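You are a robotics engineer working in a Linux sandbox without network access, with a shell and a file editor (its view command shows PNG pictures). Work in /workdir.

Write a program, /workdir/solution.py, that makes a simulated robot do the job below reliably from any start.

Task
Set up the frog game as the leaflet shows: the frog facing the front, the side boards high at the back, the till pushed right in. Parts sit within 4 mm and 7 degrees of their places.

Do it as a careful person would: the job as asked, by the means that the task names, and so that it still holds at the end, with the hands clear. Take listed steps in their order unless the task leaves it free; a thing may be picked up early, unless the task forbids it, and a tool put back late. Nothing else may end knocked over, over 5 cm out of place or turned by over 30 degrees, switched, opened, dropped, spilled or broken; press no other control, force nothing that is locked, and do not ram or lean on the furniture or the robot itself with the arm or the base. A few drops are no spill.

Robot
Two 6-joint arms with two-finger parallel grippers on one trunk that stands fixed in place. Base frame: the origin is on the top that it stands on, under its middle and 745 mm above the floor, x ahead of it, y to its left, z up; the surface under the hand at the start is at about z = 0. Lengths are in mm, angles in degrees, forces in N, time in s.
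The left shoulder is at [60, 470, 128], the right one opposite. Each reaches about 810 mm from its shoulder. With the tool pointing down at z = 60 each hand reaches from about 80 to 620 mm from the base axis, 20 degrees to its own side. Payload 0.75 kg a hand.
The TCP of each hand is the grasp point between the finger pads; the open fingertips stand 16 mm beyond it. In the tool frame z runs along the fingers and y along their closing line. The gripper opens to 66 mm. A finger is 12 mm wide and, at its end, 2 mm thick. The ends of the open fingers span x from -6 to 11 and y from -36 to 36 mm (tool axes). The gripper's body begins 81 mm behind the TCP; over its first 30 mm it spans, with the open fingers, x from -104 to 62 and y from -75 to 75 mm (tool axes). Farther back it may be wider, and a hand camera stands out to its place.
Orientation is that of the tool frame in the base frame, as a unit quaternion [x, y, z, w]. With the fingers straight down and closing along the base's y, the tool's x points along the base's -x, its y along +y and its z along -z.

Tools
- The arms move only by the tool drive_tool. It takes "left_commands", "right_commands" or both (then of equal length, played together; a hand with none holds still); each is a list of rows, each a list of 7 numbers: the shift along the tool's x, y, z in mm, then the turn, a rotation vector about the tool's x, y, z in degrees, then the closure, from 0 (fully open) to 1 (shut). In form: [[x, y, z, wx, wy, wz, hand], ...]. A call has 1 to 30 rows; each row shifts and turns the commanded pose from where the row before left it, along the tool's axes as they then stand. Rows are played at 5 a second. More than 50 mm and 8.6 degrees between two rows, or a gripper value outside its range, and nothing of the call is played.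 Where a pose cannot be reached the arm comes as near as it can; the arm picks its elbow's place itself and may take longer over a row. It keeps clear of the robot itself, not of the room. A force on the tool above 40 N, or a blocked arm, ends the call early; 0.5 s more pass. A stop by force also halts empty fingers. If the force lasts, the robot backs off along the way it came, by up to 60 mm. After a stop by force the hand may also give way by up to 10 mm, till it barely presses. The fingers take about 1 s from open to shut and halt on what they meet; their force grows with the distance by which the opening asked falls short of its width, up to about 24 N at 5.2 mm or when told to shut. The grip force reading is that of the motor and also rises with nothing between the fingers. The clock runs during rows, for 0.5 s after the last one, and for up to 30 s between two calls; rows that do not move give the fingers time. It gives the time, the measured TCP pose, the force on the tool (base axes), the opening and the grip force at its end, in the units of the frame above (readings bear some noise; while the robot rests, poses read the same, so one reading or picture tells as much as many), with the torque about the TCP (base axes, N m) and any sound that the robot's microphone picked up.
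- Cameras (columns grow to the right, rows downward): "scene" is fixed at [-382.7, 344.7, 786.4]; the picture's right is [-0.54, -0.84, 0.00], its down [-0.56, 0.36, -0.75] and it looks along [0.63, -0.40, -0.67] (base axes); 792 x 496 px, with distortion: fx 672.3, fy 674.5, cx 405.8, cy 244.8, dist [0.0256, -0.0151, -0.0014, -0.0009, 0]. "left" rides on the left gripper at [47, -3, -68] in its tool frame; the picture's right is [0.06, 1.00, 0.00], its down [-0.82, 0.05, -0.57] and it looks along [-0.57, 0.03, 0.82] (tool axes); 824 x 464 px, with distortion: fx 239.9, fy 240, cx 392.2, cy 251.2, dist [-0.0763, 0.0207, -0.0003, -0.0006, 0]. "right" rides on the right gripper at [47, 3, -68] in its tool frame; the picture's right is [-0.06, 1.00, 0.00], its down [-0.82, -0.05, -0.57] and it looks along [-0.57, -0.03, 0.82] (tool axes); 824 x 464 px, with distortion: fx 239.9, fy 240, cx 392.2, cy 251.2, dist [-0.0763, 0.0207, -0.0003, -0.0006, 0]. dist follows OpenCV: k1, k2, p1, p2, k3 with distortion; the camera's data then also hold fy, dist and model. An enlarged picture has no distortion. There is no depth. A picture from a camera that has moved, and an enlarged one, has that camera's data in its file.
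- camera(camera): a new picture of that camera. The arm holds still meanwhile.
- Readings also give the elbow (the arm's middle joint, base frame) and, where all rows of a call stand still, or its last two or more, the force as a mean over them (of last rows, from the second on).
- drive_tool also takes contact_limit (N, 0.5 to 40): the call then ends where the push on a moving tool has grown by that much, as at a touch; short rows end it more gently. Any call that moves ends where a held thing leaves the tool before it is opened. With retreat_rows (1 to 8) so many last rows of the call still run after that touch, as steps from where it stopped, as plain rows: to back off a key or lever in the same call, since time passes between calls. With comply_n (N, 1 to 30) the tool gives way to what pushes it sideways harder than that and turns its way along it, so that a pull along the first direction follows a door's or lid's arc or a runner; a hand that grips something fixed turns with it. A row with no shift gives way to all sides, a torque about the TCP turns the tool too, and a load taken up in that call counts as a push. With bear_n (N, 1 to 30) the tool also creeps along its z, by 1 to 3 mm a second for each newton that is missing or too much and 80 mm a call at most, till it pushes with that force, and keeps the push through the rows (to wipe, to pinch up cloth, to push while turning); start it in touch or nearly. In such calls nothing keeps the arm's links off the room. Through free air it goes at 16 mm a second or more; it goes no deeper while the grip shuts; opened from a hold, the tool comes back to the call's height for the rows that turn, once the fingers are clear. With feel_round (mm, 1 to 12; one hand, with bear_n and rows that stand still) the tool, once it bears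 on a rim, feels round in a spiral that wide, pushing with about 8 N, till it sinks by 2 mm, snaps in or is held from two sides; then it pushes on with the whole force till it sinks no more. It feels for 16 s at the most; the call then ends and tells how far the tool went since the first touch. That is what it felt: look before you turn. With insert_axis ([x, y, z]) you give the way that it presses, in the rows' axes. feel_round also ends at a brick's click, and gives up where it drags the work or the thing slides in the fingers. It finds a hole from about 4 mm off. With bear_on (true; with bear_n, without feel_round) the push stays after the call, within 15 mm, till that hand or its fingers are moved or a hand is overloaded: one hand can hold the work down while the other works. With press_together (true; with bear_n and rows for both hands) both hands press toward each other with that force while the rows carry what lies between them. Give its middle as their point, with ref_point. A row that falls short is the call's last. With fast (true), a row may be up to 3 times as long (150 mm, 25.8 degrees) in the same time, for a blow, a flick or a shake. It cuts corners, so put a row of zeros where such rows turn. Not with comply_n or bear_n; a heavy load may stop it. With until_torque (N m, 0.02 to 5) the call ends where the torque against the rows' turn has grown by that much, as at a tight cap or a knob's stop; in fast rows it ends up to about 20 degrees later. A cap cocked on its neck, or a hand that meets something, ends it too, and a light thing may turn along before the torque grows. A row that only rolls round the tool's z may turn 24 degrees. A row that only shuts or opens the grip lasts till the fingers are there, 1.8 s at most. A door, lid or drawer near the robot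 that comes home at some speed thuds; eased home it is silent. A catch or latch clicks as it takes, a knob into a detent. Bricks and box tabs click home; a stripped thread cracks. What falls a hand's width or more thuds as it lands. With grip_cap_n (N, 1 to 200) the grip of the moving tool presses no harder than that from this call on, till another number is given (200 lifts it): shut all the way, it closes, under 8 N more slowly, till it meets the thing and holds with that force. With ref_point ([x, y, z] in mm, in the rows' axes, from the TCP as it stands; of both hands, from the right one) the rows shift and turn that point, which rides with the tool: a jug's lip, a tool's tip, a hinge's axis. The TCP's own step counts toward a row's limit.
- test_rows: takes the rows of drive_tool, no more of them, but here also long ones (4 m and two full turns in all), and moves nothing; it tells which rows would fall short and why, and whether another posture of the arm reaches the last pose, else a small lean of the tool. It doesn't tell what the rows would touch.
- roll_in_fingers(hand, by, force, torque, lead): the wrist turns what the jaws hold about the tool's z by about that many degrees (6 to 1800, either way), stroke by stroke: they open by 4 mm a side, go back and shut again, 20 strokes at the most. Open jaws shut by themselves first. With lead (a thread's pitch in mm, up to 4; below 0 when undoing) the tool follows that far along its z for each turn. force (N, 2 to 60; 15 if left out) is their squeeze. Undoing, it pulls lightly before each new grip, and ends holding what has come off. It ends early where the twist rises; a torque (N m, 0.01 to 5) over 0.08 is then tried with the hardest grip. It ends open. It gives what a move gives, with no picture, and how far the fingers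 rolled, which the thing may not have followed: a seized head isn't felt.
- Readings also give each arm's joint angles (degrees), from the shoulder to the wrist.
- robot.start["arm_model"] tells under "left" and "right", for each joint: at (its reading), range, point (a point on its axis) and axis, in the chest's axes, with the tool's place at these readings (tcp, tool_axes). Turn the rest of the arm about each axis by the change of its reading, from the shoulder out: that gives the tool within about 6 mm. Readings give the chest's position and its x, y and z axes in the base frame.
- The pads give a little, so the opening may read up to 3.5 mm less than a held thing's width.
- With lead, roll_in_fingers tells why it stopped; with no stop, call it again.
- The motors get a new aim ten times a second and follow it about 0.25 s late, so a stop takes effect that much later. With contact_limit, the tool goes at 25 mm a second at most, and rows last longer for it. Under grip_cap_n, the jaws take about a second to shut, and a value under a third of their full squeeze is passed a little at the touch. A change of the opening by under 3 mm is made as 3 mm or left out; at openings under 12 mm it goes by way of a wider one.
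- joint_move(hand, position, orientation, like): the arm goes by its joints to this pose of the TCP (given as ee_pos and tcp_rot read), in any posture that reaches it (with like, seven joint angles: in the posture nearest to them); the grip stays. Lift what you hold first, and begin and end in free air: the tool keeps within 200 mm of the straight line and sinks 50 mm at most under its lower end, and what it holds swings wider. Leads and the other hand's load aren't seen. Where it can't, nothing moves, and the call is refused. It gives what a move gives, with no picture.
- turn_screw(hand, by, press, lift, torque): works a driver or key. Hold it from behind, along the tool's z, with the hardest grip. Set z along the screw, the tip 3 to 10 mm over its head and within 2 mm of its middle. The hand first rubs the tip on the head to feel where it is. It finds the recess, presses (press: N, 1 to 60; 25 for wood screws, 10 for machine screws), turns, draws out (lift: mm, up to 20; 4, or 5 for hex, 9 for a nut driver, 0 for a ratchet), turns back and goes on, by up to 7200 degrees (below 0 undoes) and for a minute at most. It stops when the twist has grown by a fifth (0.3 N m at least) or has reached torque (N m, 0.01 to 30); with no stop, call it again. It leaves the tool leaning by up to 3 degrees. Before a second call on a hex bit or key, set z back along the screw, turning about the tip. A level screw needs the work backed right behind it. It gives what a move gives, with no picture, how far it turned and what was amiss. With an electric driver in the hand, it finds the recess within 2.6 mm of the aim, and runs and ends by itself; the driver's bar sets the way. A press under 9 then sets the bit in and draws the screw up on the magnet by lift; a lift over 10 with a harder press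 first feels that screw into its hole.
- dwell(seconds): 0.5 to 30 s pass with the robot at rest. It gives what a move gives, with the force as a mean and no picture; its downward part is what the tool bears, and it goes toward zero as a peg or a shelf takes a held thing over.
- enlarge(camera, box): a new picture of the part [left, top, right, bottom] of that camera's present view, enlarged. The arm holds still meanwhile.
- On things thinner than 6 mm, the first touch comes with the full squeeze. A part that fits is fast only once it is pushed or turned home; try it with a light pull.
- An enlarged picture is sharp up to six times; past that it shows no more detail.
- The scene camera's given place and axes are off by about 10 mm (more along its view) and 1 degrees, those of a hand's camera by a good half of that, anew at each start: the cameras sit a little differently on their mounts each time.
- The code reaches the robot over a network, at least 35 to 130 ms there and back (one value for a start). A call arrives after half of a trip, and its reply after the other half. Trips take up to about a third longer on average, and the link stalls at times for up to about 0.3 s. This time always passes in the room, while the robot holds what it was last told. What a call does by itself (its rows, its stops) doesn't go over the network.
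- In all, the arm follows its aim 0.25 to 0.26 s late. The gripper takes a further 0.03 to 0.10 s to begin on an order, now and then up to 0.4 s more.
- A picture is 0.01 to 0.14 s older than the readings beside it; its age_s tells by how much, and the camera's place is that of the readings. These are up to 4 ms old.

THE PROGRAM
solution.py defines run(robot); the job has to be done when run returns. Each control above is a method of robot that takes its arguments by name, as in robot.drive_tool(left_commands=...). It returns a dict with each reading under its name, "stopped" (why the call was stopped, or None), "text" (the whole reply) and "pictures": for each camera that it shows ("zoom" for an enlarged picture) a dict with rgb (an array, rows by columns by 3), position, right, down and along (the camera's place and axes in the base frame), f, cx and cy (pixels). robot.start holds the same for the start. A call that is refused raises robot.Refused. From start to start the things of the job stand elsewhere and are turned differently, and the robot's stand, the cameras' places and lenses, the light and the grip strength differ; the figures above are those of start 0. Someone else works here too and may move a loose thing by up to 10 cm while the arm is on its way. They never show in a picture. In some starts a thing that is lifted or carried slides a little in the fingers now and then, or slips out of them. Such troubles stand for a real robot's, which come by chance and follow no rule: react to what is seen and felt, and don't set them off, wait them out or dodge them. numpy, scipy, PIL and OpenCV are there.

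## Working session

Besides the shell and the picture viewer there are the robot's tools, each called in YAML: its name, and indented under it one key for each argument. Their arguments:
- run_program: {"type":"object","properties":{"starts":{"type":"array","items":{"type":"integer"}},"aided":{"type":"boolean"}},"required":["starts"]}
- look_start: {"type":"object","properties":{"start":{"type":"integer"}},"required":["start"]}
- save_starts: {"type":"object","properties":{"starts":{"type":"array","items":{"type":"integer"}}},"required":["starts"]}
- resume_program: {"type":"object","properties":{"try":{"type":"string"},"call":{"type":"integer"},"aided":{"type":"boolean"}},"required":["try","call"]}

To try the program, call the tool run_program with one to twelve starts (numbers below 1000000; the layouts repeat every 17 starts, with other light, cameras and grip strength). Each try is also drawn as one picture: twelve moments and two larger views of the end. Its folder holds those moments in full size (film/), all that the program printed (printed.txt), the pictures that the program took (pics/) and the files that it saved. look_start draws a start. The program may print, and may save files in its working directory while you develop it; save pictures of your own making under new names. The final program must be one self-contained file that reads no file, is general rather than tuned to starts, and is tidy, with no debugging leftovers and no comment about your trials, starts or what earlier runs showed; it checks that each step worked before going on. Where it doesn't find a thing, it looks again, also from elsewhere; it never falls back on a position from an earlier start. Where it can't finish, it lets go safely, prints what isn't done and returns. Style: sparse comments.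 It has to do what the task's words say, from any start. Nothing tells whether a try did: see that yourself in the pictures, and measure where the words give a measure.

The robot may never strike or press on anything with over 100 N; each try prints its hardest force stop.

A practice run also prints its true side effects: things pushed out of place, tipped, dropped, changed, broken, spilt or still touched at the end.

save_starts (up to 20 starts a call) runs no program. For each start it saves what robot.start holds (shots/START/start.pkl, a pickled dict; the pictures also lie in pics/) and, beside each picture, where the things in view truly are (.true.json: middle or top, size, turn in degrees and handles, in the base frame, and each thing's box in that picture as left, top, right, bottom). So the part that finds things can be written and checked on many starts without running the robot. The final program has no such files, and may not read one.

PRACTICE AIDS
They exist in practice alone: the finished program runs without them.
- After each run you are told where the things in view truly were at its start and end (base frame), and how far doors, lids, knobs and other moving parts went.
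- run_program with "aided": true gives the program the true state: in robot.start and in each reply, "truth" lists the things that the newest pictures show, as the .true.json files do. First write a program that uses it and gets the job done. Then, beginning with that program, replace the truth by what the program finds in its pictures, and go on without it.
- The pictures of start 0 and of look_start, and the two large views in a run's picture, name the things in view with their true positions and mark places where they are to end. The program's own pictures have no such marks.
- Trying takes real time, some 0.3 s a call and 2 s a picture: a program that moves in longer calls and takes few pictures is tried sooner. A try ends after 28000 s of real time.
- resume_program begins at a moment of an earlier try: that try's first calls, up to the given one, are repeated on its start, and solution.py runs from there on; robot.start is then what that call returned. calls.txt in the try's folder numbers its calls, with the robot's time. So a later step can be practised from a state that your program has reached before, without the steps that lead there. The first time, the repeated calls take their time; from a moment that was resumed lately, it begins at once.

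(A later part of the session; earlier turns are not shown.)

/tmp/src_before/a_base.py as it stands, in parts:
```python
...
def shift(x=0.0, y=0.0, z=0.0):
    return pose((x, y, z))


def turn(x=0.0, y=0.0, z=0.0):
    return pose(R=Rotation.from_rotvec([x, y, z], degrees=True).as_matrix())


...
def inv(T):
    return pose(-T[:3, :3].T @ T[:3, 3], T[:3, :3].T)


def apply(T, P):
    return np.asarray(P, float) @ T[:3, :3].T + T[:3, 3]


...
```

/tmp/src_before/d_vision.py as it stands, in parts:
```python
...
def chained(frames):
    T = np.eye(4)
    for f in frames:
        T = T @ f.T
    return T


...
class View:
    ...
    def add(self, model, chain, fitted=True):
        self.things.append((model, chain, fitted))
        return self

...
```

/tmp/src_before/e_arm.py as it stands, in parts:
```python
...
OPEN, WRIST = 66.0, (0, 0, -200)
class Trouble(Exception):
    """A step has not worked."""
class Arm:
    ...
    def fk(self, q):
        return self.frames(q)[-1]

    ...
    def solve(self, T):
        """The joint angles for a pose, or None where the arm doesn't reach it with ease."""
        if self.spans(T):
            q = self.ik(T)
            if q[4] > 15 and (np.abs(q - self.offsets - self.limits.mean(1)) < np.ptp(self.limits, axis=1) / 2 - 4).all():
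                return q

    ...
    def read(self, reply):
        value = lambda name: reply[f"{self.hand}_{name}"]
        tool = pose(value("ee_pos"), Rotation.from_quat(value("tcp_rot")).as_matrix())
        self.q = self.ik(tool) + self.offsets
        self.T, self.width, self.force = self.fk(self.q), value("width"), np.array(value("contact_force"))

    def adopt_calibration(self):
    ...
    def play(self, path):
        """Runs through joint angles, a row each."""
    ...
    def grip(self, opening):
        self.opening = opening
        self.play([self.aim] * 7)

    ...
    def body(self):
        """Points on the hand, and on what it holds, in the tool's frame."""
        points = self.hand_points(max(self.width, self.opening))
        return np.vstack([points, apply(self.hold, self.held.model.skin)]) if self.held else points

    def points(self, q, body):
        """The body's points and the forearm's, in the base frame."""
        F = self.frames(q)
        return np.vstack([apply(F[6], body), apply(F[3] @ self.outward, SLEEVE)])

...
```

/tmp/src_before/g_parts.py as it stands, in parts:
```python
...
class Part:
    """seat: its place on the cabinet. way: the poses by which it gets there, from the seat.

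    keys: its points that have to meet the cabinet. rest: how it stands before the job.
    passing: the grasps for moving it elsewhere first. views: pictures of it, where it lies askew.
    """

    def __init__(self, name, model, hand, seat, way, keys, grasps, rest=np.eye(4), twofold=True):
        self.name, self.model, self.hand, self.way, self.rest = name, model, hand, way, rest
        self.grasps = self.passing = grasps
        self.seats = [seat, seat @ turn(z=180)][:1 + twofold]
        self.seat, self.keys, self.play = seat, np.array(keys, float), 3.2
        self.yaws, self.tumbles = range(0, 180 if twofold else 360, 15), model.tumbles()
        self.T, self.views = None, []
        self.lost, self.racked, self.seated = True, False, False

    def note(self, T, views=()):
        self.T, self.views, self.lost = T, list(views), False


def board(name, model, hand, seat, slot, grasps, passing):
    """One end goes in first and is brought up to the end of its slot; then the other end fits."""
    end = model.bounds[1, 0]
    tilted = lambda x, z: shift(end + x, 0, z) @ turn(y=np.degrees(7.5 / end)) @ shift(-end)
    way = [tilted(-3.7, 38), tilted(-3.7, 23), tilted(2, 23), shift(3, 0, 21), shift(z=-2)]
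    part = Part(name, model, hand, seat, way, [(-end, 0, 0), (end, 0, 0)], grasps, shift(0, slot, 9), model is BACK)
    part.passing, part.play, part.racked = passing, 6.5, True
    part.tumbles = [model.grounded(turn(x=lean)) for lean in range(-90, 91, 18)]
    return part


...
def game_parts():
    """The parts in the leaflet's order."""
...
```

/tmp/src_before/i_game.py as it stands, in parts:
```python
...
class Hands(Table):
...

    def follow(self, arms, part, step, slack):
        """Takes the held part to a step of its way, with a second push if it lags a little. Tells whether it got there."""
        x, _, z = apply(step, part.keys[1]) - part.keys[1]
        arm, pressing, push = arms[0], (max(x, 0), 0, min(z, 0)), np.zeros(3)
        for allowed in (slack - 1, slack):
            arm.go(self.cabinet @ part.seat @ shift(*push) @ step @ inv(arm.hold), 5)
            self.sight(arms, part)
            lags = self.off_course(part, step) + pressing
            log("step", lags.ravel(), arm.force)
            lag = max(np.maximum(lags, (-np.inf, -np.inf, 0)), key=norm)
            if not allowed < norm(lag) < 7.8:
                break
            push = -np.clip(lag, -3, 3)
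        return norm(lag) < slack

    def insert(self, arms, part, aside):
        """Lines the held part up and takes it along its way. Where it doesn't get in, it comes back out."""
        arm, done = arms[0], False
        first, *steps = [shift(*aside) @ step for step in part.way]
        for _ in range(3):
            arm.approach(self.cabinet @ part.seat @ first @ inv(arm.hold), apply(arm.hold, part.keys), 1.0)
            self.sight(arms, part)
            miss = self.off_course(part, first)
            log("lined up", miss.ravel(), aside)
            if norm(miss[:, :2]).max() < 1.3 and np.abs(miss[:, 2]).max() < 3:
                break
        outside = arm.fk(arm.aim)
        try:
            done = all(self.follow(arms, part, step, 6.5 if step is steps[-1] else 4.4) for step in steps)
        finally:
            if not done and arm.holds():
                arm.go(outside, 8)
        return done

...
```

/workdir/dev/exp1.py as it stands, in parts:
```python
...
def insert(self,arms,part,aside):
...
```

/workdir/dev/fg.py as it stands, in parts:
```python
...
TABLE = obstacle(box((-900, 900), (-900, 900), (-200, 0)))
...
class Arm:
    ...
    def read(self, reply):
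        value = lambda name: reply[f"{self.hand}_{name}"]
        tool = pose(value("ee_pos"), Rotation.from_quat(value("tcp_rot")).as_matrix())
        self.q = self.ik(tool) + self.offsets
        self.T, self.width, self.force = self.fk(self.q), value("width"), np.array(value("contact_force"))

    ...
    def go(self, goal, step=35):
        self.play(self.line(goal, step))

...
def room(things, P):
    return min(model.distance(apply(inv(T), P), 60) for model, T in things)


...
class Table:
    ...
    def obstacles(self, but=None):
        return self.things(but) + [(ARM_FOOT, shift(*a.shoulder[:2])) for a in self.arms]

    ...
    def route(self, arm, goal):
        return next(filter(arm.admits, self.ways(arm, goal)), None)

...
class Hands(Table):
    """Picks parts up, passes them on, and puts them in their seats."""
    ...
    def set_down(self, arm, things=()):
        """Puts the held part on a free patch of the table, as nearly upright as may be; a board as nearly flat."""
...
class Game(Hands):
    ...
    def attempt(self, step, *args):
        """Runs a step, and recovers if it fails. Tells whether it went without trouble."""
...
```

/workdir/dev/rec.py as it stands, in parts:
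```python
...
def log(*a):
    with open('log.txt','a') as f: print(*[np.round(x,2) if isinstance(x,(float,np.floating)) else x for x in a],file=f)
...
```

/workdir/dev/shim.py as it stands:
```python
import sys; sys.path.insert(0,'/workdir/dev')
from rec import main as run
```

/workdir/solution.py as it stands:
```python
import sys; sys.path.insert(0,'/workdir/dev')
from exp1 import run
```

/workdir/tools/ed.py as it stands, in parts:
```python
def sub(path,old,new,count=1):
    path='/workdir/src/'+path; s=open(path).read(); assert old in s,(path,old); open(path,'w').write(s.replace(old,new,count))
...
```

run_program:
  starts: [528,546,520,525,529,518,519,503]
  aided: true

```text
start 528: the program ran to its end; ended at 1013 s after 733 calls; force stops 0; side effects: sp side is still touched; picture: runs/031_start528/film.png
truly, at the start (base frame, mm): frog game cabinet middle [233.0, 6.0, 48.0], turned -76.0 degrees; arched back board middle [345.0, 224.0, 66.0], turned -14.0 degrees; sloping side board middle [365.0, 306.0, 46.0], turned -14.0 degrees; little bridge middle [271.0, -423.0, 19.0], turned -75.0 degrees; sloping side board middle [355.0, 265.0, 46.0], turned -14.0 degrees; little bridge middle [394.0, -361.0, 19.0], turned -111.0 degrees; brass frog middle [334.0, -228.0, 29.0], turned -73.0 degrees; paddle wheel middle [330.0, -331.0, 15.0], turned -22.0 degrees; token till middle [192.0, -299.0, 21.0], turned -82.0 degrees; board rest middle [355.0, 265.0, 12.0], turned -104.0 degrees; game leaflet middle [547.0, -436.0, 133.0], turned -89.0 degrees
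truly, at the end (base frame, mm): frog game cabinet middle [233.0, 6.0, 48.0], turned -76.0 degrees; arched back board middle [330.0, 31.0, 120.0], turned 104.0 degrees; sloping side board middle [365.0, 307.0, 46.0], turned -14.0 degrees; little bridge middle [271.0, -423.0, 19.0], turned -75.0 degrees; sloping side board middle [265.0, -123.0, 172.0], turned 14.0 degrees; little bridge middle [394.0, -361.0, 19.0], turned -111.0 degrees; brass frog middle [334.0, -228.0, 29.0], turned -73.0 degrees; paddle wheel middle [330.0, -331.0, 15.0], turned -22.0 degrees; token till middle [192.0, -299.0, 21.0], turned -82.0 degrees; board rest middle [355.0, 267.0, 12.0], turned -104.0 degrees; game leaflet middle [547.0, -436.0, 133.0], turned -89.0 degrees
regrasp
regrasp
regrasp
regrasp
1032 s real

start 546: the program ran to its end; ended at 1180 s after 818 calls; force stops 0; side effects: sp side is still touched; picture: runs/031_start546/film.png
truly, at the start (base frame, mm): frog game cabinet middle [229.0, -12.0, 48.0], turned -71.0 degrees; arched back board middle [342.0, 241.0, 66.0], turned -20.0 degrees; sloping side board middle [370.0, 320.0, 46.0], turned -20.0 degrees; little bridge middle [290.0, -332.0, 19.0], turned -82.0 degrees; sloping side board middle [356.0, 280.0, 46.0], turned -20.0 degrees; little bridge middle [328.0, -440.0, 19.0], turned -87.0 degrees; brass frog middle [363.0, -259.0, 29.0], turned -55.0 degrees; paddle wheel middle [208.0, -468.0, 15.0], turned -14.0 degrees; token till middle [157.0, -292.0, 21.0], turned -77.0 degrees; board rest middle [356.0, 280.0, 12.0], turned -110.0 degrees; game leaflet middle [544.0, -418.0, 133.0], turned -91.0 degrees; brass polish tin middle [565.0, 470.0, 55.0], turned -80.0 degrees
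truly, at the end (base frame, mm): frog game cabinet middle [230.0, -11.0, 48.0], turned -71.0 degrees; arched back board middle [324.0, 22.0, 120.0], turned -71.0 degrees; sloping side board middle [370.0, 320.0, 46.0], turned -20.0 degrees; little bridge middle [290.0, -332.0, 19.0], turned -82.0 degrees; sloping side board middle [272.0, -134.0, 147.0], turned 20.0 degrees; little bridge middle [328.0, -440.0, 19.0], turned -87.0 degrees; brass frog middle [363.0, -259.0, 29.0], turned -55.0 degrees; paddle wheel middle [208.0, -468.0, 15.0], turned -14.0 degrees; token till middle [157.0, -292.0, 21.0], turned -77.0 degrees; board rest middle [356.0, 280.0, 12.0], turned -110.0 degrees; game leaflet middle [544.0, -418.0, 133.0], turned -91.0 degrees
regrasp
regrasp
regrasp
regrasp
regrasp
regrasp
regrasp
regrasp
regrasp
regrasp
1152 s real

start 520: the program ran to its end; ended at 992 s after 702 calls; force stops 0; side effects: sp side is still touched; picture: runs/031_start520/film.png
truly, at the start (base frame, mm): frog game cabinet middle [210.0, -31.0, 48.0], turned -84.0 degrees; arched back board middle [336.0, 212.0, 66.0], turned 35.0 degrees; sloping side board middle [288.0, 281.0, 46.0], turned 35.0 degrees; little bridge middle [293.0, -327.0, 19.0], turned -77.0 degrees; sloping side board middle [312.0, 247.0, 46.0], turned 35.0 degrees; little bridge middle [329.0, -456.0, 19.0], turned -123.0 degrees; brass frog middle [372.0, -300.0, 29.0], turned -79.0 degrees; paddle wheel middle [215.0, -436.0, 15.0], turned 25.0 degrees; token till middle [131.0, -283.0, 21.0], turned -103.0 degrees; board rest middle [312.0, 247.0, 12.0], turned -55.0 degrees; game leaflet middle [533.0, -410.0, 133.0], turned -90.0 degrees
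truly, at the end (base frame, mm): frog game cabinet middle [211.0, -31.0, 48.0], turned -83.0 degrees; arched back board middle [310.0, -20.0, 120.0], turned 97.0 degrees; sloping side board middle [287.0, 282.0, 46.0], turned 35.0 degrees; little bridge middle [293.0, -327.0, 19.0], turned -77.0 degrees; sloping side board middle [226.0, -161.0, 145.0], turned 6.0 degrees; little bridge middle [329.0, -456.0, 19.0], turned -123.0 degrees; brass frog middle [372.0, -300.0, 29.0], turned -79.0 degrees; paddle wheel middle [215.0, -436.0, 15.0], turned 25.0 degrees; token till middle [131.0, -283.0, 21.0], turned -103.0 degrees; board rest middle [311.0, 247.0, 12.0], turned -55.0 degrees; game leaflet middle [533.0, -410.0, 133.0], turned -90.0 degrees
the left arm was stopped: stopped in row 7 (left hand): the held thing left the tool; the commanded pose is now the measured one
991 s real

start 525: the program ran to its end; ended at 1061 s after 744 calls; force stops 0; side effects: sp side is still touched; picture: runs/031_start525/film.png
truly, at the start (base frame, mm): frog game cabinet middle [221.0, -15.0, 48.0], turned -78.0 degrees; arched back board middle [398.0, 210.0, 66.0], turned -10.0 degrees; sloping side board middle [412.0, 293.0, 46.0], turned -10.0 degrees; little bridge middle [364.0, -390.0, 19.0], turned -92.0 degrees; sloping side board middle [405.0, 252.0, 46.0], turned -10.0 degrees; little bridge middle [414.0, -350.0, 19.0], turned -117.0 degrees; brass frog middle [411.0, -238.0, 29.0], turned -67.0 degrees; paddle wheel middle [296.0, -460.0, 15.0], turned 10.0 degrees; token till middle [241.0, -300.0, 21.0], turned -116.0 degrees; board rest middle [405.0, 252.0, 12.0], turned -100.0 degrees; game leaflet middle [578.0, -434.0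, 133.0], turned -93.0 degrees
truly, at the end (base frame, mm): frog game cabinet middle [222.0, -15.0, 48.0], turned -77.0 degrees; arched back board middle [319.0, 7.0, 120.0], turned 103.0 degrees; sloping side board middle [411.0, 294.0, 46.0], turned -10.0 degrees; little bridge middle [364.0, -390.0, 19.0], turned -92.0 degrees; sloping side board middle [249.0, -144.0, 213.0], turned 12.0 degrees; little bridge middle [414.0, -350.0, 19.0], turned -117.0 degrees; brass frog middle [411.0, -238.0, 29.0], turned -67.0 degrees; paddle wheel middle [296.0, -460.0, 15.0], turned 10.0 degrees; token till middle [241.0, -300.0, 21.0], turned -116.0 degrees; board rest middle [405.0, 253.0, 12.0], turned -100.0 degrees; brass polish tin middle [615.0, 470.0, 55.0], turned -80.0 degrees
regrasp
regrasp
regrasp
regrasp
regrasp
regrasp
regrasp
regrasp
regrasp
regrasp
regrasp
regrasp
regrasp
1035 s real

start 529: the program ran to its end; ended at 1372 s after 888 calls; force stops 0; side effects: sp side is still touched; picture: runs/031_start529/film.png
truly, at the start (base frame, mm): frog game cabinet middle [229.0, -12.0, 48.0], turned -71.0 degrees; arched back board middle [342.0, 241.0, 66.0], turned -20.0 degrees; sloping side board middle [370.0, 320.0, 46.0], turned -20.0 degrees; little bridge middle [290.0, -332.0, 19.0], turned -82.0 degrees; sloping side board middle [356.0, 280.0, 46.0], turned -20.0 degrees; little bridge middle [328.0, -440.0, 19.0], turned -87.0 degrees; brass frog middle [363.0, -259.0, 29.0], turned -55.0 degrees; paddle wheel middle [208.0, -468.0, 15.0], turned -14.0 degrees; token till middle [157.0, -292.0, 21.0], turned -77.0 degrees; board rest middle [356.0, 280.0, 12.0], turned -110.0 degrees; game leaflet middle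 [544.0, -418.0, 133.0], turned -91.0 degrees; brass polish tin middle [565.0, 470.0, 55.0], turned -80.0 degrees
truly, at the end (base frame, mm): frog game cabinet middle [230.0, -11.0, 48.0], turned -71.0 degrees; arched back board middle [325.0, 21.0, 120.0], turned -71.0 degrees; sloping side board middle [370.0, 320.0, 46.0], turned -20.0 degrees; little bridge middle [290.0, -332.0, 19.0], turned -82.0 degrees; sloping side board middle [274.0, -135.0, 143.0], turned 19.0 degrees; little bridge middle [328.0, -440.0, 19.0], turned -87.0 degrees; brass frog middle [363.0, -259.0, 29.0], turned -55.0 degrees; paddle wheel middle [208.0, -468.0, 15.0], turned -14.0 degrees; token till middle [157.0, -292.0, 21.0], turned -77.0 degrees; board rest middle [356.0, 281.0, 12.0], turned -110.0 degrees; game leaflet middle [544.0, -418.0, 133.0], turned -91.0 degrees
regrasp
regrasp
regrasp
regrasp
regrasp
regrasp
regrasp
regrasp
regrasp
regrasp
1344 s real

start 518: the program ran to its end; ended at 1208 s after 830 calls; force stops 0; side effects: sp side is still touched; picture: runs/031_start518/film.png
truly, at the start (base frame, mm): frog game cabinet middle [186.0, -78.0, 48.0], turned -92.0 degrees; arched back board middle [229.0, 171.0, 66.0], turned -14.0 degrees; sloping side board middle [248.0, 252.0, 46.0], turned -14.0 degrees; little bridge middle [115.0, -328.0, 19.0], turned -73.0 degrees; sloping side board middle [239.0, 212.0, 46.0], turned -14.0 degrees; little bridge middle [326.0, -455.0, 19.0], turned -90.0 degrees; brass frog middle [421.0, -231.0, 29.0], turned -83.0 degrees; paddle wheel middle [267.0, -502.0, 15.0], turned 5.0 degrees; token till middle [262.0, -310.0, 21.0], turned -80.0 degrees; board rest middle [239.0, 212.0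, 12.0], turned -104.0 degrees; game leaflet middle [495.0, -502.0, 133.0], turned -90.0 degrees; brass polish tin middle [515.0, 420.0, 55.0], turned -80.0 degrees
truly, at the end (base frame, mm): frog game cabinet middle [186.0, -78.0, 48.0], turned -92.0 degrees; arched back board middle [286.0, -82.0, 120.0], turned 88.0 degrees; sloping side board middle [248.0, 253.0, 46.0], turned -13.0 degrees; little bridge middle [115.0, -328.0, 19.0], turned -73.0 degrees; sloping side board middle [180.0, -209.0, 173.0], turned -2.0 degrees; little bridge middle [326.0, -455.0, 19.0], turned -90.0 degrees; brass frog middle [421.0, -231.0, 29.0], turned -83.0 degrees; paddle wheel middle [267.0, -502.0, 15.0], turned 5.0 degrees; token till middle [262.0, -310.0, 21.0], turned -80.0 degrees; board rest middle [239.0, 212.0, 12.0], turned -103.0 degrees
the left arm was stopped: stopped in row 6 (left hand): the held thing left the tool; the commanded pose is now the measured one
the left arm was stopped: stopped in row 7 (left hand): the held thing left the tool; the commanded pose is now the measured one
regrasp
regrasp
regrasp
regrasp
regrasp
1195 s real

start 519: the program ran to its end; ended at 1175 s after 839 calls; force stops 0; side effects: sp side is still touched; picture: runs/031_start519/film.png
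truly, at the start (base frame, mm): frog game cabinet middle [180.0, -50.0, 48.0], turned -90.0 degrees; arched back board middle [392.0, 219.0, 66.0], turned 36.0 degrees; sloping side board middle [343.0, 287.0, 46.0], turned 36.0 degrees; little bridge middle [304.0, -407.0, 19.0], turned -86.0 degrees; sloping side board middle [368.0, 253.0, 46.0], turned 36.0 degrees; little bridge middle [323.0, -282.0, 19.0], turned -89.0 degrees; brass frog middle [370.0, -155.0, 29.0], turned -77.0 degrees; paddle wheel middle [223.0, -448.0, 15.0], turned 0.0 degrees; token till middle [188.0, -298.0, 21.0], turned -101.0 degrees; board rest middle [368.0, 253.0, 12.0], turned -54.0 degrees; game leaflet middle [530.0, -422.0, 133.0], turned -85.0 degrees; brass polish tin middle [565.0, 470.0, 55.0], turned -80.0 degrees
truly, at the end (base frame, mm): frog game cabinet middle [181.0, -50.0, 48.0], turned -90.0 degrees; arched back board middle [281.0, -49.0, 120.0], turned 90.0 degrees; sloping side board middle [342.0, 288.0, 46.0], turned 36.0 degrees; little bridge middle [304.0, -407.0, 19.0], turned -86.0 degrees; sloping side board middle [180.0, -184.0, 175.0], turned 0.0 degrees; little bridge middle [323.0, -282.0, 19.0], turned -89.0 degrees; brass frog middle [370.0, -155.0, 29.0], turned -77.0 degrees; paddle wheel middle [223.0, -448.0, 15.0], turned 0.0 degrees; token till middle [188.0, -298.0, 21.0], turned -101.0 degrees; board rest middle [366.0, 255.0, 12.0], turned -54.0 degrees
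regrasp
regrasp
regrasp
regrasp
regrasp
regrasp
regrasp
regrasp
regrasp
regrasp
1136 s real

start 503: the program ran to its end; ended at 902 s after 676 calls; force stops 0; side effects: sp side is still touched; picture: runs/031_start503/film.png
truly, at the start (base frame, mm): frog game cabinet middle [210.0, -31.0, 48.0], turned -84.0 degrees; arched back board middle [336.0, 212.0, 66.0], turned 35.0 degrees; sloping side board middle [288.0, 281.0, 46.0], turned 35.0 degrees; little bridge middle [293.0, -327.0, 19.0], turned -77.0 degrees; sloping side board middle [312.0, 247.0, 46.0], turned 35.0 degrees; little bridge middle [329.0, -456.0, 19.0], turned -123.0 degrees; brass frog middle [372.0, -300.0, 29.0], turned -79.0 degrees; paddle wheel middle [215.0, -436.0, 15.0], turned 25.0 degrees; token till middle [131.0, -283.0, 21.0], turned -103.0 degrees; board rest middle [312.0, 247.0, 12.0], turned -55.0 degrees; game leaflet middle [533.0, -410.0, 133.0], turned -90.0 degrees
truly, at the end (base frame, mm): frog game cabinet middle [211.0, -31.0, 48.0], turned -83.0 degrees; arched back board middle [310.0, -20.0, 120.0], turned 97.0 degrees; sloping side board middle [287.0, 281.0, 46.0], turned 35.0 degrees; little bridge middle [293.0, -327.0, 19.0], turned -77.0 degrees; sloping side board middle [226.0, -162.0, 145.0], turned 6.0 degrees; little bridge middle [329.0, -456.0, 19.0], turned -123.0 degrees; brass frog middle [372.0, -300.0, 29.0], turned -79.0 degrees; paddle wheel middle [215.0, -436.0, 15.0], turned 25.0 degrees; token till middle [131.0, -283.0, 21.0], turned -103.0 degrees; board rest middle [312.0, 247.0, 12.0], turned -55.0 degrees; game leaflet middle [533.0, -410.0, 133.0], turned -90.0 degrees
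913 s real
```

```bash
cd /workdir; cp dev/shim.py solution.py; for r in runs/031_*; do echo -n "${r#runs/031_start}: "; grep -E "^EXP|TROUBLE regrasp|^meeting" $r/log.txt | awk '{ if ($1=="EXP") printf "%s%s(%s) ",$2,($3=="IN"?"+":($3=="back"?"b":"-")),$4; else if ($1=="meeting") printf "M "; else printf "| "}'; echo; done; cat runs/031_*/log.txt | grep ^EXP | awk '{c[$2" "$3]++} END{for(k in c) print k,c[k]}' | sort; grep ^EXP runs/031_start525/log.txt | sed 's/  */ /g'
```

```text
503: M A+(0.5) B+(-0.1) C+(-0.6) D+(1.6) B+(-0.8) C+(0.8) D+(0.6) A+(0.6) C+(0.2) D+(0.0) A+(-0.6) B+(-1.3) D+(0.8) A+(-1.0) B+(-1.7) C+(0.6) A+(1.3) B+(-1.6) C+(0.9) D+(1.1) 
518: M A+(0.3) B+(-1.0) C+(-0.7) D+(-0.3) B+(-1.6) C+(-1.8) D+(-0.7) A+(-0.2) C+(-0.6) D+(1.1) A+(-0.2) B+(-1.3) D+(-0.8) A+(-0.2) B+(-0.7) C+(-1.8) | A+(-0.6) | B+(-2.2) | C+(0.2) | D+(-1.1) | 
519: M A+(0.2) B+(-1.1) C+(0.2) D+(-0.2) B+(-2.3) C+(-0.6) D+(0.0) A+(-1.6) C+(0.2) D-(-1.9) A+(-0.4) | B+(-1.0) | D+(-0.3) | A+(0.2) | B+(-1.0) | C+(-0.6) | A+(-0.5) | B+(-1.2) | C+(-0.2) | D+(-1.3) | 
520: M A+(-0.4) B+(-1.3) C+(0.2) D+(0.4) B+(-0.9) C+(-0.4) D+(1.5) A+(0.5) C+(0.4) D+(0.1) A+(-0.4) B+(-1.9) D+(-0.1) A+(0.8) B+(-1.5) C+(0.3) A+(0.2) B+(-1.0) C+(0.7) D+(0.7) 
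525: M A-(0.5) B-(-0.6) | C+(-0.0) | D+(0.7) | B+(0.1) | C+(0.3) | D+(0.8) | A-(-0.2) | C+(0.9) | D+(0.5) | A-(-0.2) | B+(0.1) | D+(1.2) | A+(0.6) | 
528: M A+(1.4) B+(-0.7) C+(0.2) D+(-0.8) B+(-1.2) C+(0.0) D+(0.7) A+(0.8) C+(1.2) D+(-0.3) A+(1.0) B+(-0.9) D+(-0.3) A+(0.6) B+(-0.6) C+(1.2) A-(0.8) | B+(-0.5) | C+(-0.5) | D-(0.4) | 
529: M A-(2.1) B+(-0.6) C+(0.9) D+(1.5) B+(0.7) C+(1.7) D+(1.1) A-(0.8) C-(0.3) | D+(1.4) | A-(2.0) | B+(-1.4) | D+(-0.0) | A+(-0.0) | B+(-1.3) | C+(1.0) | A-(1.2) | B-(-0.5) | M M C+(-0.2) D+(2.2) 
546: M A-(1.3) B+(-0.9) C+(0.1) D+(-0.5) B+(-0.5) C+(1.6) D+(0.3) A-(1.2) | C+(1.5) | D+(1.6) | A-(0.1) | B+(-3.2) | D-(0.4) | A-(1.2) | B-(0.1) | C+(0.8) | A-(1.6) | Bb() Cb() Db() 
A -- 13
A IN 26
B -- 3
B IN 34
B back 1
C -- 1
C IN 36
C back 1
D -- 3
D IN 35
D back 1
EXP A -- 0.5 [-2.9 2.1 11. -3.2 3.2 0.1] [ 3.4 0. -5.5 -0. -13.7 0.1]
EXP B -- -0.6 [-2.9 0.8 10.4 -3.2 3.9 -0.2] [ 5.5 0. -6.2 -0. -20.6 0. ]
EXP C IN -0.0 [-2.2 -0.5 0.7 -2.3 0.2 -2.1] [ 7.2 -0. -5.7 -0. -24.1 -0. ]
EXP D IN 0.7 [-1.9 -1.5 -4. -1.9 1.2 -5. ] [ 8.3 0.1 -6. -0.1 -27.7 0.3]
EXP B IN 0.1 [-1.7 -1.1 -0.5 -1.8 1.8 1.8] [ 8.1 -0. -6. -0.1 -27.5 0.1]
EXP C IN 0.3 [-2.1 -0.1 1.9 -2.1 0.5 0. ] [ 8.7 -0.2 -6.3 -0.2 -28.4 -0. ]
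EXP D IN 0.8 [-2. -1.2 -0.1 -2. 1.7 1.3] [ 8.2 0.2 -6.8 -0.2 -28.2 0.3]
EXP A -- -0.2 [-2.3 1.5 11.4 -2.6 2.3 0.3] [ 10. -0. -5.2 -0.2 -33.4 0.2]
EXP C IN 0.9 [-1.9 -0.9 1.4 -1.9 0.9 0.3] [ 11.1 0. -5.6 -0.1 -36. 0.1]
EXP D IN 0.5 [-2.3 -0.8 2.5 -2.3 2. 1.5] [ 11.1 0.1 -7. -0.2 -37.1 0.2]
EXP A -- -0.2 [-3.1 1.5 11.4 -3.4 3.8 1.5] [ 12.6 -0. -7.3 -0.1 -43.9 0. ]
EXP B IN 0.1 [-2. -0.9 0.9 -2.1 2.3 1.4] [ 14.4 0. -5.4 -0.1 -50.4 0.1]
EXP D IN 1.2 [-2.1 -1.9 -1. -2.2 2.1 -0.2] [ 14.5 -0. -5.7 -0.2 -50.6 0.2]
EXP A IN 0.6 [-2.3 -1. -1.9 -2.3 -0. -2.8] [ 15.6 0.2 -4.8 0.2 -54.2 -0.2]
```

```bash
cd /workdir; cat > /tmp/e.py <<'E'
from ed import *
sub('g_parts.py','''    """One end goes in first and is brought up to the end of its slot; then the other end fits."""
    end = model.bounds[1, 0]
    tilted = lambda x, z: shift(end + x, 0, z) @ turn(y=np.degrees(7.5 / end)) @ shift(-end)
''','''    """One end goes in first and is brought up to the end of its slot; then the other end feels for its own."""
    end = model.bounds[1, 0]
    tilted = lambda x, z, up=15, aside=0: shift(end + x, 0, z) @ turn(0, *np.degrees([up, aside]) / end / 2) @ shift(-end)
''')
sub('g_parts.py','''    part.passing, part.play, part.racked = passing, 6.5, True
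''','''    part.feeling = [tilted(2.5, 22, 8), tilted(2.7, 22, 7, 4), tilted(2.9, 22, 6, -4)]
    part.passing, part.play, part.racked = passing, 6.5, True
''')
sub('g_parts.py','''    keys: its points that have to meet the cabinet. rest: how it stands before the job.
    passing: the grasps for moving it elsewhere first. views: pictures of it, where it lies askew.
''','''    feeling: poses to pass before the way's last but one. keys: its points that have to meet the cabinet.
    rest: how it stands before the job. passing: the grasps for moving it elsewhere first.
    views: pictures of it, where it lies askew.
''')
sub('g_parts.py','''        self.T, self.views = None, []
''','''        self.T, self.views, self.feeling = None, [], []
''')
sub('i_game.py','''    def follow(self, arms, part, step, slack):
''','''    def follow(self, arms, part, step, slack, via):
''')
sub('i_game.py','''        for allowed in (slack - 1, slack):
            arm.go(self.cabinet''','''        for T in via:
            arm.go(self.cabinet @ part.seat @ T @ inv(arm.hold), 5)
        for allowed in (slack - 1, slack):
            arm.go(self.cabinet''')
sub('i_game.py','''            done = all(self.follow(arms, part, step, 6.5 if step is steps[-1] else 4.4) for step in steps)
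''','''            done = all(self.follow(arms, part, step, 6.5 if step is steps[-1] else 4.4, part.feeling * (step is steps[-2]))
                       for step in steps)
''')
E
PYTHONPATH=tools python /tmp/e.py; ./build.sh; cd dev; python - <<'E'
from vz import *
for T in game_parts()[5].feeling: print(apply(T,[(-86,0,0),(86,0,0)]).ravel())
E
cd ..; grep -B12 -A12 "out of reach" runs/030_start516/log.txt | grep -v "^   \[" | cut -c1-330; cat src/a_base.py | sed -n 1,90p
```

```text
[-83.31   0.    30.    88.5    0.    22.  ]
[-83.11  -4.    29.    88.7    0.    22.  ]
[-82.95   4.    28.    88.9    0.    22.  ]
step [ 0.19 -0.32  0.59  0.19 -0.08  0.75] [1.4 4.2 8.8]
sight [(0.88, 209), (0.85, 266), (0.74, 97)] cab [-0.33 -0.45 -0.25  0.09] slip [-0.2   0.37 -0.46  0.5  -0.05 -0.09]
sits frog [-0.01  0.07  0.11 -0.01  0.25  0.3 ]
===== paddle wheel
plan paddle wheel 9.9 right [ 0.   -4.29  7.06] [-7.85  7.85 89.75] 58
  route left 25 [array([230., 340., 240.])]
  route right 25 [array([265.,  23., 159.]), array([ 171., -339.,   87.])]
refit paddle wheel 0.82 [-0.84 -1.06 -0.19 -0.03  0.    0.15]
STOP 145 right the right arm was stopped: out of reach | t: 268.5 right hand out of reach, approached as far as the arm can: row 7 (row 7: the arm would meet the robot's body; short by 4.0 mm and 0.0 degrees) right joints allow a turn about the tool's z of: [120.0, -130.0]

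TROUBLE the right arm was stopped: out of reach
  route right 25 [array([ 230., -340.,  240.])]
===== paddle wheel
plan paddle wheel 15.8 right [3. 0. 4.] [0. 0. 0.] 29
  route right 25 [array([ 168., -336.,   83.])]
refit paddle wheel 0.9 [ 1.    0.72 -0.24 -0.01  0.01  0.16]
  approach [ 0.38 -0.36 -0.22]
refit paddle wheel 0.9 [ 0.05 -0.14  0.05 -0.04 -0.    0.  ]
grasp off [-1.53  0.1   0.21 -0.14 -0.29 -0.26] width 27.5
  watch left -40.82 -20 -50
  route left 25 [array([189., 159., 219.])]
"""Sets up the frog game: frog, paddle wheel, bridges, back board, side boards, till.

Every part has a small solid model. Its edges are fitted to the hand cameras' pictures, both to
find the part and to steer it, in the fingers, onto its place on the cabinet.
"""
from contextlib import suppress
from itertools import product

import cv2
import numpy as np
from scipy.sparse.csgraph import dijkstra
from scipy.spatial import ConvexHull
from scipy.spatial.transform import Rotation


# ---------------------------------------------------------------- poses (4 x 4, mm and degrees)

def pose(p=(0, 0, 0), R=None):
    T = np.eye(4)
    T[:3, 3] = p
    if R is not None:
        T[:3, :3] = R
    return T


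def shift(x=0.0, y=0.0, z=0.0):
    return pose((x, y, z))


def turn(x=0.0, y=0.0, z=0.0):
    return pose(R=Rotation.from_rotvec([x, y, z], degrees=True).as_matrix())


def to_pose(v):
    return shift(*v[:3]) @ turn(*v[3:])


def to_vec(T):
    return np.r_[T[:3, 3], Rotation.from_matrix(T[:3, :3]).as_rotvec(degrees=True)]


def inv(T):
    return pose(-T[:3, :3].T @ T[:3, 3], T[:3, :3].T)


def apply(T, P):
    return np.asarray(P, float) @ T[:3, :3].T + T[:3, 3]


def norm(v):
    return np.linalg.norm(v, axis=-1)


def unit(v):
    return v / np.maximum(norm(v), 1e-9)[..., None]


def wrap(angle):
    return (angle + 180) % 360 - 180


def yaw_of(T):
    return np.degrees(np.arctan2(T[1, 0] - T[0, 1], T[0, 0] + T[1, 1]))


def tilt_of(T):
    return np.degrees(np.arccos(np.clip(T[2, 2], -1, 1)))


def flat(x, y, yaw, z=0.0):
    c, s = np.cos(np.radians(yaw)), np.sin(np.radians(yaw))
    return np.array([[c, -s, 0, x], [s, c, 0, y], [0, 0, 1, z], [0, 0, 0, 1]])


def from_axes(origin, axes):
    u, _, vt = np.linalg.svd(np.transpose(axes))
    return pose(origin, u @ vt)


def down(x, y, z, yaw=0.0, lean=0.0):
    """A tool pose with the fingers down; they point towards the camera's side by lean."""
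    return flat(x, y, yaw, z) @ turn(y=180 + lean)


def above(tool, height):
    """The tool pose drawn back, as nearly upwards as the plane of its pads allows."""
    up = (0, 0, 1) - 0.02 * tool[:3, 2]
    return shift(*height * unit(up - (up @ tool[:3, 1]) * tool[:3, 1])) @ tool
```

```bash
cd /workdir; cat tools/strip.py; python tools/strip.py /tmp/final.py; wc /tmp/final.py; python - <<'E'
import ast,collections
src=open('/tmp/final.py').read(); t=ast.parse(src)
load=collections.Counter(); store=collections.Counter()
for n in ast.walk(t):
    if isinstance(n,ast.Attribute): (load if isinstance(n.ctx,ast.Load) else store)[n.attr]+=1
    elif isinstance(n,ast.Name): (load if isinstance(n.ctx,ast.Load) else store)[n.id]+=1
    elif isinstance(n,(ast.FunctionDef,ast.ClassDef)): store[n.name]+=1
print('never read:',[k for k in store if not load[k]])
for f in ast.walk(t):
    if isinstance(f,ast.FunctionDef):
        L={n.id for n in ast.walk(f) if isinstance(n,ast.Name) and isinstance(n.ctx,ast.Load)}
        S={n.id for n in ast.walk(f) if isinstance(n,ast.Name) and isinstance(n.ctx,ast.Store)}|{a.arg for a in f.args.args}
        u=S-L-{'_','self'}
        if u: print(f.name,u)
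print([ (i+1,len(l)) for i,l in enumerate(src.split('\n')) if len(l)>120])
E
```

```text
"""writes the self-contained program: python tools/strip.py OUT"""
import ast,glob,sys,re
src=''.join(open(f).read() for f in sorted(glob.glob('/workdir/src/[a-z]_*.py')))
lines=src.split('\n'); drop=set()
def dev(n):
    if isinstance(n,ast.Expr) and isinstance(n.value,ast.Call) and getattr(n.value.func,'id','') in ('log','show'): return True
    if isinstance(n,ast.For) and all(dev(b) for b in n.body): return True
    return isinstance(n,ast.stmt) and n.lineno==n.end_lineno and lines[n.lineno-1].endswith('# DEV')
for n in ast.walk(ast.parse(src)):
    if isinstance(n,ast.stmt) and dev(n): drop|=set(range(n.lineno-1,n.end_lineno))
out='\n'.join(l for i,l in enumerate(lines) if i not in drop).rstrip()+'\n'
assert not re.search(r'\b(log|show)\(',out.replace('np.log(','')) and 'DEV' not in out
compile(out,'x','exec'); open(sys.argv[1],'w').write(out); print(len(out.split('\n')),'lines')
1850 lines
 1849 11210 89078 /tmp/final.py
never read: ['run', '__init__', '_', 'spread', 'force']
watch {'cost'}
[(338, 121), (579, 124), (723, 122), (807, 124), (963, 125), (1064, 122), (1194, 125), (1316, 122), (1347, 122), (1358, 124), (1369, 123), (1395, 134), (1522, 124), (1539, 125), (1571, 123), (1598, 123), (1611, 121), (1689, 121)]
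```

```bash
cd /workdir; cat src/b_solid.py; sed -n 1,42p src/c_models.py; sed -n 75,140p src/c_models.py
```

```text
# ---------------------------------------------------------------- solid models

class Solid:
    """A convex piece of one colour, with points along its edges. Unseen pieces only hide others."""

    def __init__(self, points, colour, seen=True, creases=False, step=1.0):
        points = np.asarray(points, float)
        hull = ConvexHull(points)
        eq = hull.equations
        self.points, self.colour, self.volume = points[hull.vertices], colour, hull.volume
        self.planes = eq[np.unique(np.round(eq, 4) + 0.0, axis=0, return_index=True)[1]]
        rows = []
        for i, (corners, others) in enumerate(zip(hull.simplices, hull.neighbors) if seen else ()):
            for k, j in enumerate(others):
                bend = eq[i, :3] @ eq[j, :3]
                if j < i or bend > 0.9999:
                    continue
                a, b = points[np.delete(corners, k)]
                n = max(1, int(norm(b - a) / step))
                along = a + (b - a) * ((np.arange(n) + 0.5) / n)[:, None]
                rest = np.r_[unit(b - a), eq[i, :3], eq[j, :3], creases and bend < 0.6]
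                rows.append(np.c_[along, np.tile(rest, (n, 1))])
        self.edges = np.vstack(rows) if rows else np.zeros((0, 13))


class Model:
    """Solids, and the rims of upright round holes in them: (x, y, radius, top, colour)."""

    def __init__(self, solids, holes=()):
        self.solids = solids
        self.planes = np.vstack([s.planes for s in solids])
        self.starts = np.cumsum([0] + [len(s.planes) for s in solids[:-1]])
        self.points = np.vstack([s.points for s in solids])
        edges = [s.edges for s in solids]
        colours = [np.full(len(s.edges), s.colour) for s in solids]
        for x, y, r, top, colour in holes:
            a = np.linspace(0, 2 * np.pi, max(24, int(6 * r)), endpoint=False)
            c, s, o = np.cos(a), np.sin(a), np.zeros(len(a))
            edges.append(np.c_[x + r * c, y + r * s, o + top, -s, c, o, o, o, o + 1, -c, -s, o, o])
            colours.append(np.full(len(a), colour))
        self.edges, self.colours = np.vstack(edges), np.concatenate(colours)
        self.rims = np.arange(len(self.edges)) >= sum(len(s.edges) for s in solids)
        self.solid_colours = np.array([s.colour for s in solids])
        self.skin = thinned(np.vstack([self.points, self.edges[:, :3]]), 10)
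        self.bounds = np.array([self.points.min(0), self.points.max(0)])
        self.middle = self.bounds.mean(0)

    def grounded(self, T, z=0.0):
        """The pose T, raised or lowered till the model's lowest point is at the height z."""
        return shift(z=z - apply(T, self.points)[:, 2].min()) @ T

    def tumbles(self):
        """The ways in which the model can lie on a flat top."""
        centre = np.average([s.points.mean(0) for s in self.solids], 0, [s.volume for s in self.solids])
        planes, kept = ConvexHull(self.points).equations, []
        normals, heights = planes[:, :3], -planes @ np.r_[centre, 1]
        for k in np.argsort(heights):
            if (heights[k] * normals @ normals[k] < heights + 0.1).all() and all(n @ normals[k] < 0.93 for n in kept):
                kept.append(normals[k])
        return [self.grounded(pose(R=Rotation.align_vectors([[0, 0, -1]], [n])[0].as_matrix())) for n in kept]

    def distance(self, P, most=30.0):
        """About how far the nearest of the points lies outside the model."""
        P = P[((P > self.bounds[0] - most) & (P < self.bounds[1] + most)).all(1)]
        gaps = (P @ self.planes[:, :3].T + self.planes[:, 3]).astype(np.float32)
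        return np.maximum.reduceat(gaps, self.starts, axis=1).min(initial=most)

    def mismatch(self, T):
        """How far the model, moved by T, sticks out of its own shape."""
        gaps = apply(T, self.skin) @ self.planes[:, :3].T + self.planes[:, 3]
        return np.maximum.reduceat(gaps, self.starts, axis=1).min(1).max()

    def cast(self, origin, rays):
        """How far along each ray the model begins (inf: missed), and the colour there."""
        slope = (rays @ self.planes[:, :3].T).astype(np.float32)
        gap = (self.planes[:, :3] @ origin + self.planes[:, 3]).astype(np.float32)
        slope[slope == 0] = 1e-9
        t = -gap / slope
        enter = np.maximum.reduceat(np.where(slope < 0, t, -np.inf), self.starts, axis=1)
        leave = np.minimum.reduceat(np.where(slope > 0, t, np.inf), self.starts, axis=1)
        enter[(enter >= leave) | (enter <= 0)] = np.inf
        return enter.min(1), self.solid_colours[enter.argmin(1)]


def thinned(P, cell):
    return P[np.unique(np.round(P / cell), axis=0, return_index=True)[1]]


def filled(corners, step=15):
    """A grid of points between the eight corners of a box or wedge."""
    c = corners.reshape(2, 2, 2, 3)
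    for axis in range(3):
        a, b = c.take(0, axis), c.take(1, axis)
        c = np.linspace(a, b, int(norm(b - a).max() / step) + 2, axis=axis)
    return c.reshape(-1, 3)


def box(xs, ys, zs):
    return np.array([(x, y, z) for x in xs for y in ys for z in zs], float)


def slab(outline, axis, span):
    """A flat outline drawn out along an axis."""
    return np.vstack([np.insert(np.array(outline, float), axis, s, axis=1) for s in span])


def lathe(centre, axis, profile, n=12):
    """Rings (place along the axis, radius) round an axis through centre."""
    a = (np.arange(n) + 0.5) * 2 * np.pi / n
    ring = np.c_[np.cos(a), np.sin(a)]
    return np.vstack([slab(np.array(centre) + r * ring, axis, [s]) for s, r in profile])


def egg(centre, radii, lean=0.0):
    lat = np.radians(np.linspace(-78, 78, 7))
    ball = lathe((0, 0), 2, zip(np.sin(lat), np.cos(lat)), 14)
    return apply(shift(*centre) @ turn(x=lean), ball * radii)


# ---------------------------------------------------------------- the game's parts
# The cabinet's frame: origin on the table under its middle, x to its right, y to its back.

GREEN, BRASS, STEEL, RED, CREAM, WOOD, BROWN, BLACK = range(8)
TABLE_TINT, TABLE_LIGHT = (0.10, -0.10), 4.75
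TOP = 62.0


def ramp(x, lo, hi):
    return np.clip((x - lo) / (hi - lo), 0, 1)


def tints(rgb):
    """Red and blue against green, and lightness, as logarithms."""
    R, G, B = np.moveaxis(np.log(rgb + 8), -1, 0)
    return R - G, B - G, G


def likeness(rgb, colour):
    """How well white-balanced pixels suit a colour, or one colour for each row, from 0 to 1."""
    if np.ndim(colour):
        out = np.zeros(rgb.shape[:-1], np.float32)
        for c in np.unique(colour):
            out[colour == c] = likeness(rgb[colour == c], c)
        return out
    r, b, light = tints(rgb)
    if colour == GREEN:
        return ramp(r, 0.0, -0.12) * ramp(b, -0.6, -0.45)
    if colour == BRASS:
        return ramp(b, -0.35, -0.55) * ramp(r, 0.6, 0.45)
    if colour == STEEL:
        return ramp(r - b, 0.16, 0.08) * ramp(r, -0.2, -0.12) * ramp(light, 3.6, 4.0)
    if colour == RED:
        return ramp(r, 0.22, 0.4) * ramp(b, -0.38, -0.24)
    if colour == CREAM:
        return ramp(r + b, -0.02, -0.07) * ramp(b, -0.42, -0.3) * ramp(r, -0.12, -0.04)
    if colour == WOOD:
        return ramp(b, -0.16, -0.26) * ramp(b, -0.7, -0.55) * ramp(r, 0.5, 0.38) * ramp(r, 0.02, 0.1)
    if colour == BROWN:
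        return ramp(r, 0.15, 0.3)
    return ramp(light, 4.5, 4.2) * ramp(np.abs(r), 0.25, 0.12)

    for s in (-1, 1):
        solids += [Solid(egg((16.6 * s, 16.5, 19), (6.3, 10.5, 7.5)), BRASS),
                   Solid(egg((8.9 * s, -11, 52.2), (4.2, 4.2, 4.2)), BRASS)]
    return Model(solids, [(20 * s, 0, 3.7, 12, BRASS) for s in (-1, 1)])


def wheel_model():
    paddles = [Solid(apply(turn(x=a), box((-17, 17), (-19, 19), (-1.5, 1.5))), BRASS) for a in (45, 135)]
    return Model(paddles + [Solid(lathe((0, 0), 0, [(-29, 3), (29, 3)]), STEEL)])


def bridge_model():
    a = np.linspace(0, np.pi, 11)
    outer, inner = (np.vstack([(r, 0), np.c_[r * np.cos(a), 16 + r * np.sin(a)], (-r, 0)]) for r in (22.5, 19.5))
    solids = [Solid(slab(np.vstack([outer[k:k + 2], inner[k:k + 2]]), 1, (-9, 9)), STEEL) for k in range(12)]
    solids += [Solid(lathe((x, 0), 2, [(0, 8), (8, 8)], 20), STEEL, creases=True) for x in (-29, 29)]
    return Model(solids, [(x, 0, 3.6, 8, STEEL) for x in (-29, 29)])


def till_model():
    walls = (((-50, -46), (0, 84)), ((46, 50), (0, 84)), ((-50, 50), (0, 1)), ((-50, 50), (80, 84)))
    return Model([Solid(box(xs, ys, (0, 36)), WOOD) for xs, ys in walls] + [
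        Solid(box((-50, 50), (0, 84), (0, 4)), WOOD),
        Solid(box((-58, 58), (-8, 0), (0, 42)), RED),
        Solid(lathe((0, 21), 1, [(-8, 4.5), (-18, 4.5)]), BRASS),
        Solid(lathe((0, 21), 1, [(-18, 9), (-27.5, 9)], 16), BRASS)])


def obstacle(*pieces):
    return Model([Solid(p, BLACK, seen=False) for p in pieces])


def board_model(outline, colour):
    return Model([Solid(slab(outline, 1, (-3, 3)), colour)])


TIP, ROOT = box((-2.1, 8.3), (-0.1, 0.3), (16,)), box((-23.9, 20.4), (6, 26.8), (-45,))
KNUCKLE = box((-26, 22), (6, 38), (-45, -90))
FINGER = np.vstack([filled(np.stack([TIP, ROOT], 1), 8), filled(KNUCKLE)])
BLOCKS = (box((-22, 22), (-75, 75), (-81, -105)), box((34, 64), (-20, 20), (-58, -100)),
          box((-104, 35), (-25, 25), (-98, -145)), box((-35, 35), (-35, 35), (-145, -220)))
TUBE = box((-35, 35), (-35, 35), (-235, 130))
HAND, SLEEVE = np.vstack([filled(b, 14) for b in BLOCKS]), filled(TUBE, 36)


def finger_model(width):
    """The two fingers in the tool's frame. Only their ends are fitted."""
    between = lambda s: TIP + s * (ROOT - TIP)
    pieces = ((TIP, between(0.62)), (between(0.6), ROOT), (between(0.62), KNUCKLE))
    return Model([Solid((np.vstack(p) + (0, width / 2, 0)) * (1, s, 1), BLACK, seen=k == 0)
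                  for s in (-1, 1) for k, p in enumerate(pieces)])


CABINET, FROG, WHEEL, BRIDGE, TILL = cabinet_model(), frog_model(), wheel_model(), bridge_model(), till_model()
BACK = board_model([(s * x, z) for s in (-1, 1) for x, z in ((118, 0), (118, 75), (90, 97), (45, 111), (0, 115))], CREAM)
SIDE = board_model([(-86, 0), (86, 0), (86, 75), (60, 75), (-86, 42)], RED)
BODY, FOREARM = obstacle(*BLOCKS), obstacle(TUBE)
TABLE = obstacle(box((-900, 900), (-900, 900), (-200, 0)))
RACK = obstacle(box((-75, 75), (-60, 60), (0, 24)))
LEAFLET = obstacle(slab([(0, 0), (193, 0), (112, 265)], 1, (-414, 6)))
MAST = obstacle(lathe((0, 0), 2, [(0, 48), (46, 48)]), lathe((0, 0), 2, [(46, 32), (600, 32)]))
ARM_FOOT = obstacle(lathe((0, 0), 2, [(0, 107), (22, 107)]), lathe((0, 0), 2, [(0, 88), (155, 88), (200, 50)]))
```

```bash
cd /workdir; cat > /tmp/e.py <<'E'
from ed import *
sub('d_vision.py','''    for f in frames:
        f.spread = np.sqrt(np.diag(np.linalg.inv(H))[slot[f]])
''','')
sub('e_arm.py','''        self.T, self.width, self.force = self.fk(self.q), value("width"), np.array(value("contact_force"))
''','''        self.T, self.width = self.fk(self.q), value("width")
        self.force = np.array(value("contact_force"))  # DEV
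''')
E
PYTHONPATH=tools python /tmp/e.py; ./build.sh; cd dev; cat > exp2.py <<'E'
"""experiment: topples parts, to try the recovery"""
import rec
from rec import *
class Done(BaseException): pass
pick0=fg.Hands.pick; did=set()
def pick(self,part,direct=True):
    arm=pick0(self,part,direct)
    if part.name in did or part.name not in ('frog','left bridge','right bridge','left side board'): return arm
    did.add(part.name); rng=np.random.default_rng(int(abs(self.cabinet[0,3])*1000)+len(did))
    if part in self.boards:
        self.set_down(arm); part.lost=True; raise Trouble('TOPPLED board')
    T=arm.fk(arm.aim); body=arm.body(); things=self.obstacles()+[(TABLE,np.eye(4))]
    for _ in range(300):
        a=rng.uniform(0,6.3); G=shift(*T[:3,3])@turn(*rng.uniform(55,75)*np.array([np.cos(a),np.sin(a),0]))@shift(*-T[:3,3])@T
        G=shift(z=rng.uniform(0,25))@G; q=arm.solve(G)
        if q is not None and room(things,arm.points(q,body))>12:
            path=self.route(arm,q)
            if path: arm.play(path); break
    try: arm.grip(OPEN)
    except Trouble as t: raise Trouble('TOPPLED '+part.name)
    raise Trouble('TOPPLED? '+part.name)
fg.Hands.pick=pick
def assemble(self):
    self.attempt(self.get_bearings); self.attempt(self.survey,self.parts[:4]+[self.till]); self.attempt(self.find_rack)
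    for part in [self.parts[k] for k in (0,2,3,6)]:
        failures=0
        for _ in range(12):
            if not part.seated and failures<6: rec.log('=====',part.name); failures+=not self.attempt(self.fit_in,part)
        any(self.attempt(self.free_hands) for _ in range(3))
fg.Game.assemble=assemble
fg.print=lambda *a: rec.log('PRINT',*a) if not a[0].startswith('Not in') else print(*a)
run=rec.main
E
cd ..; cat > solution.py <<'E'
import sys; sys.path.insert(0,'/workdir/dev')
from exp2 import run
E
cd dev; python -c "import exp2"
```

```text
(no output)
```

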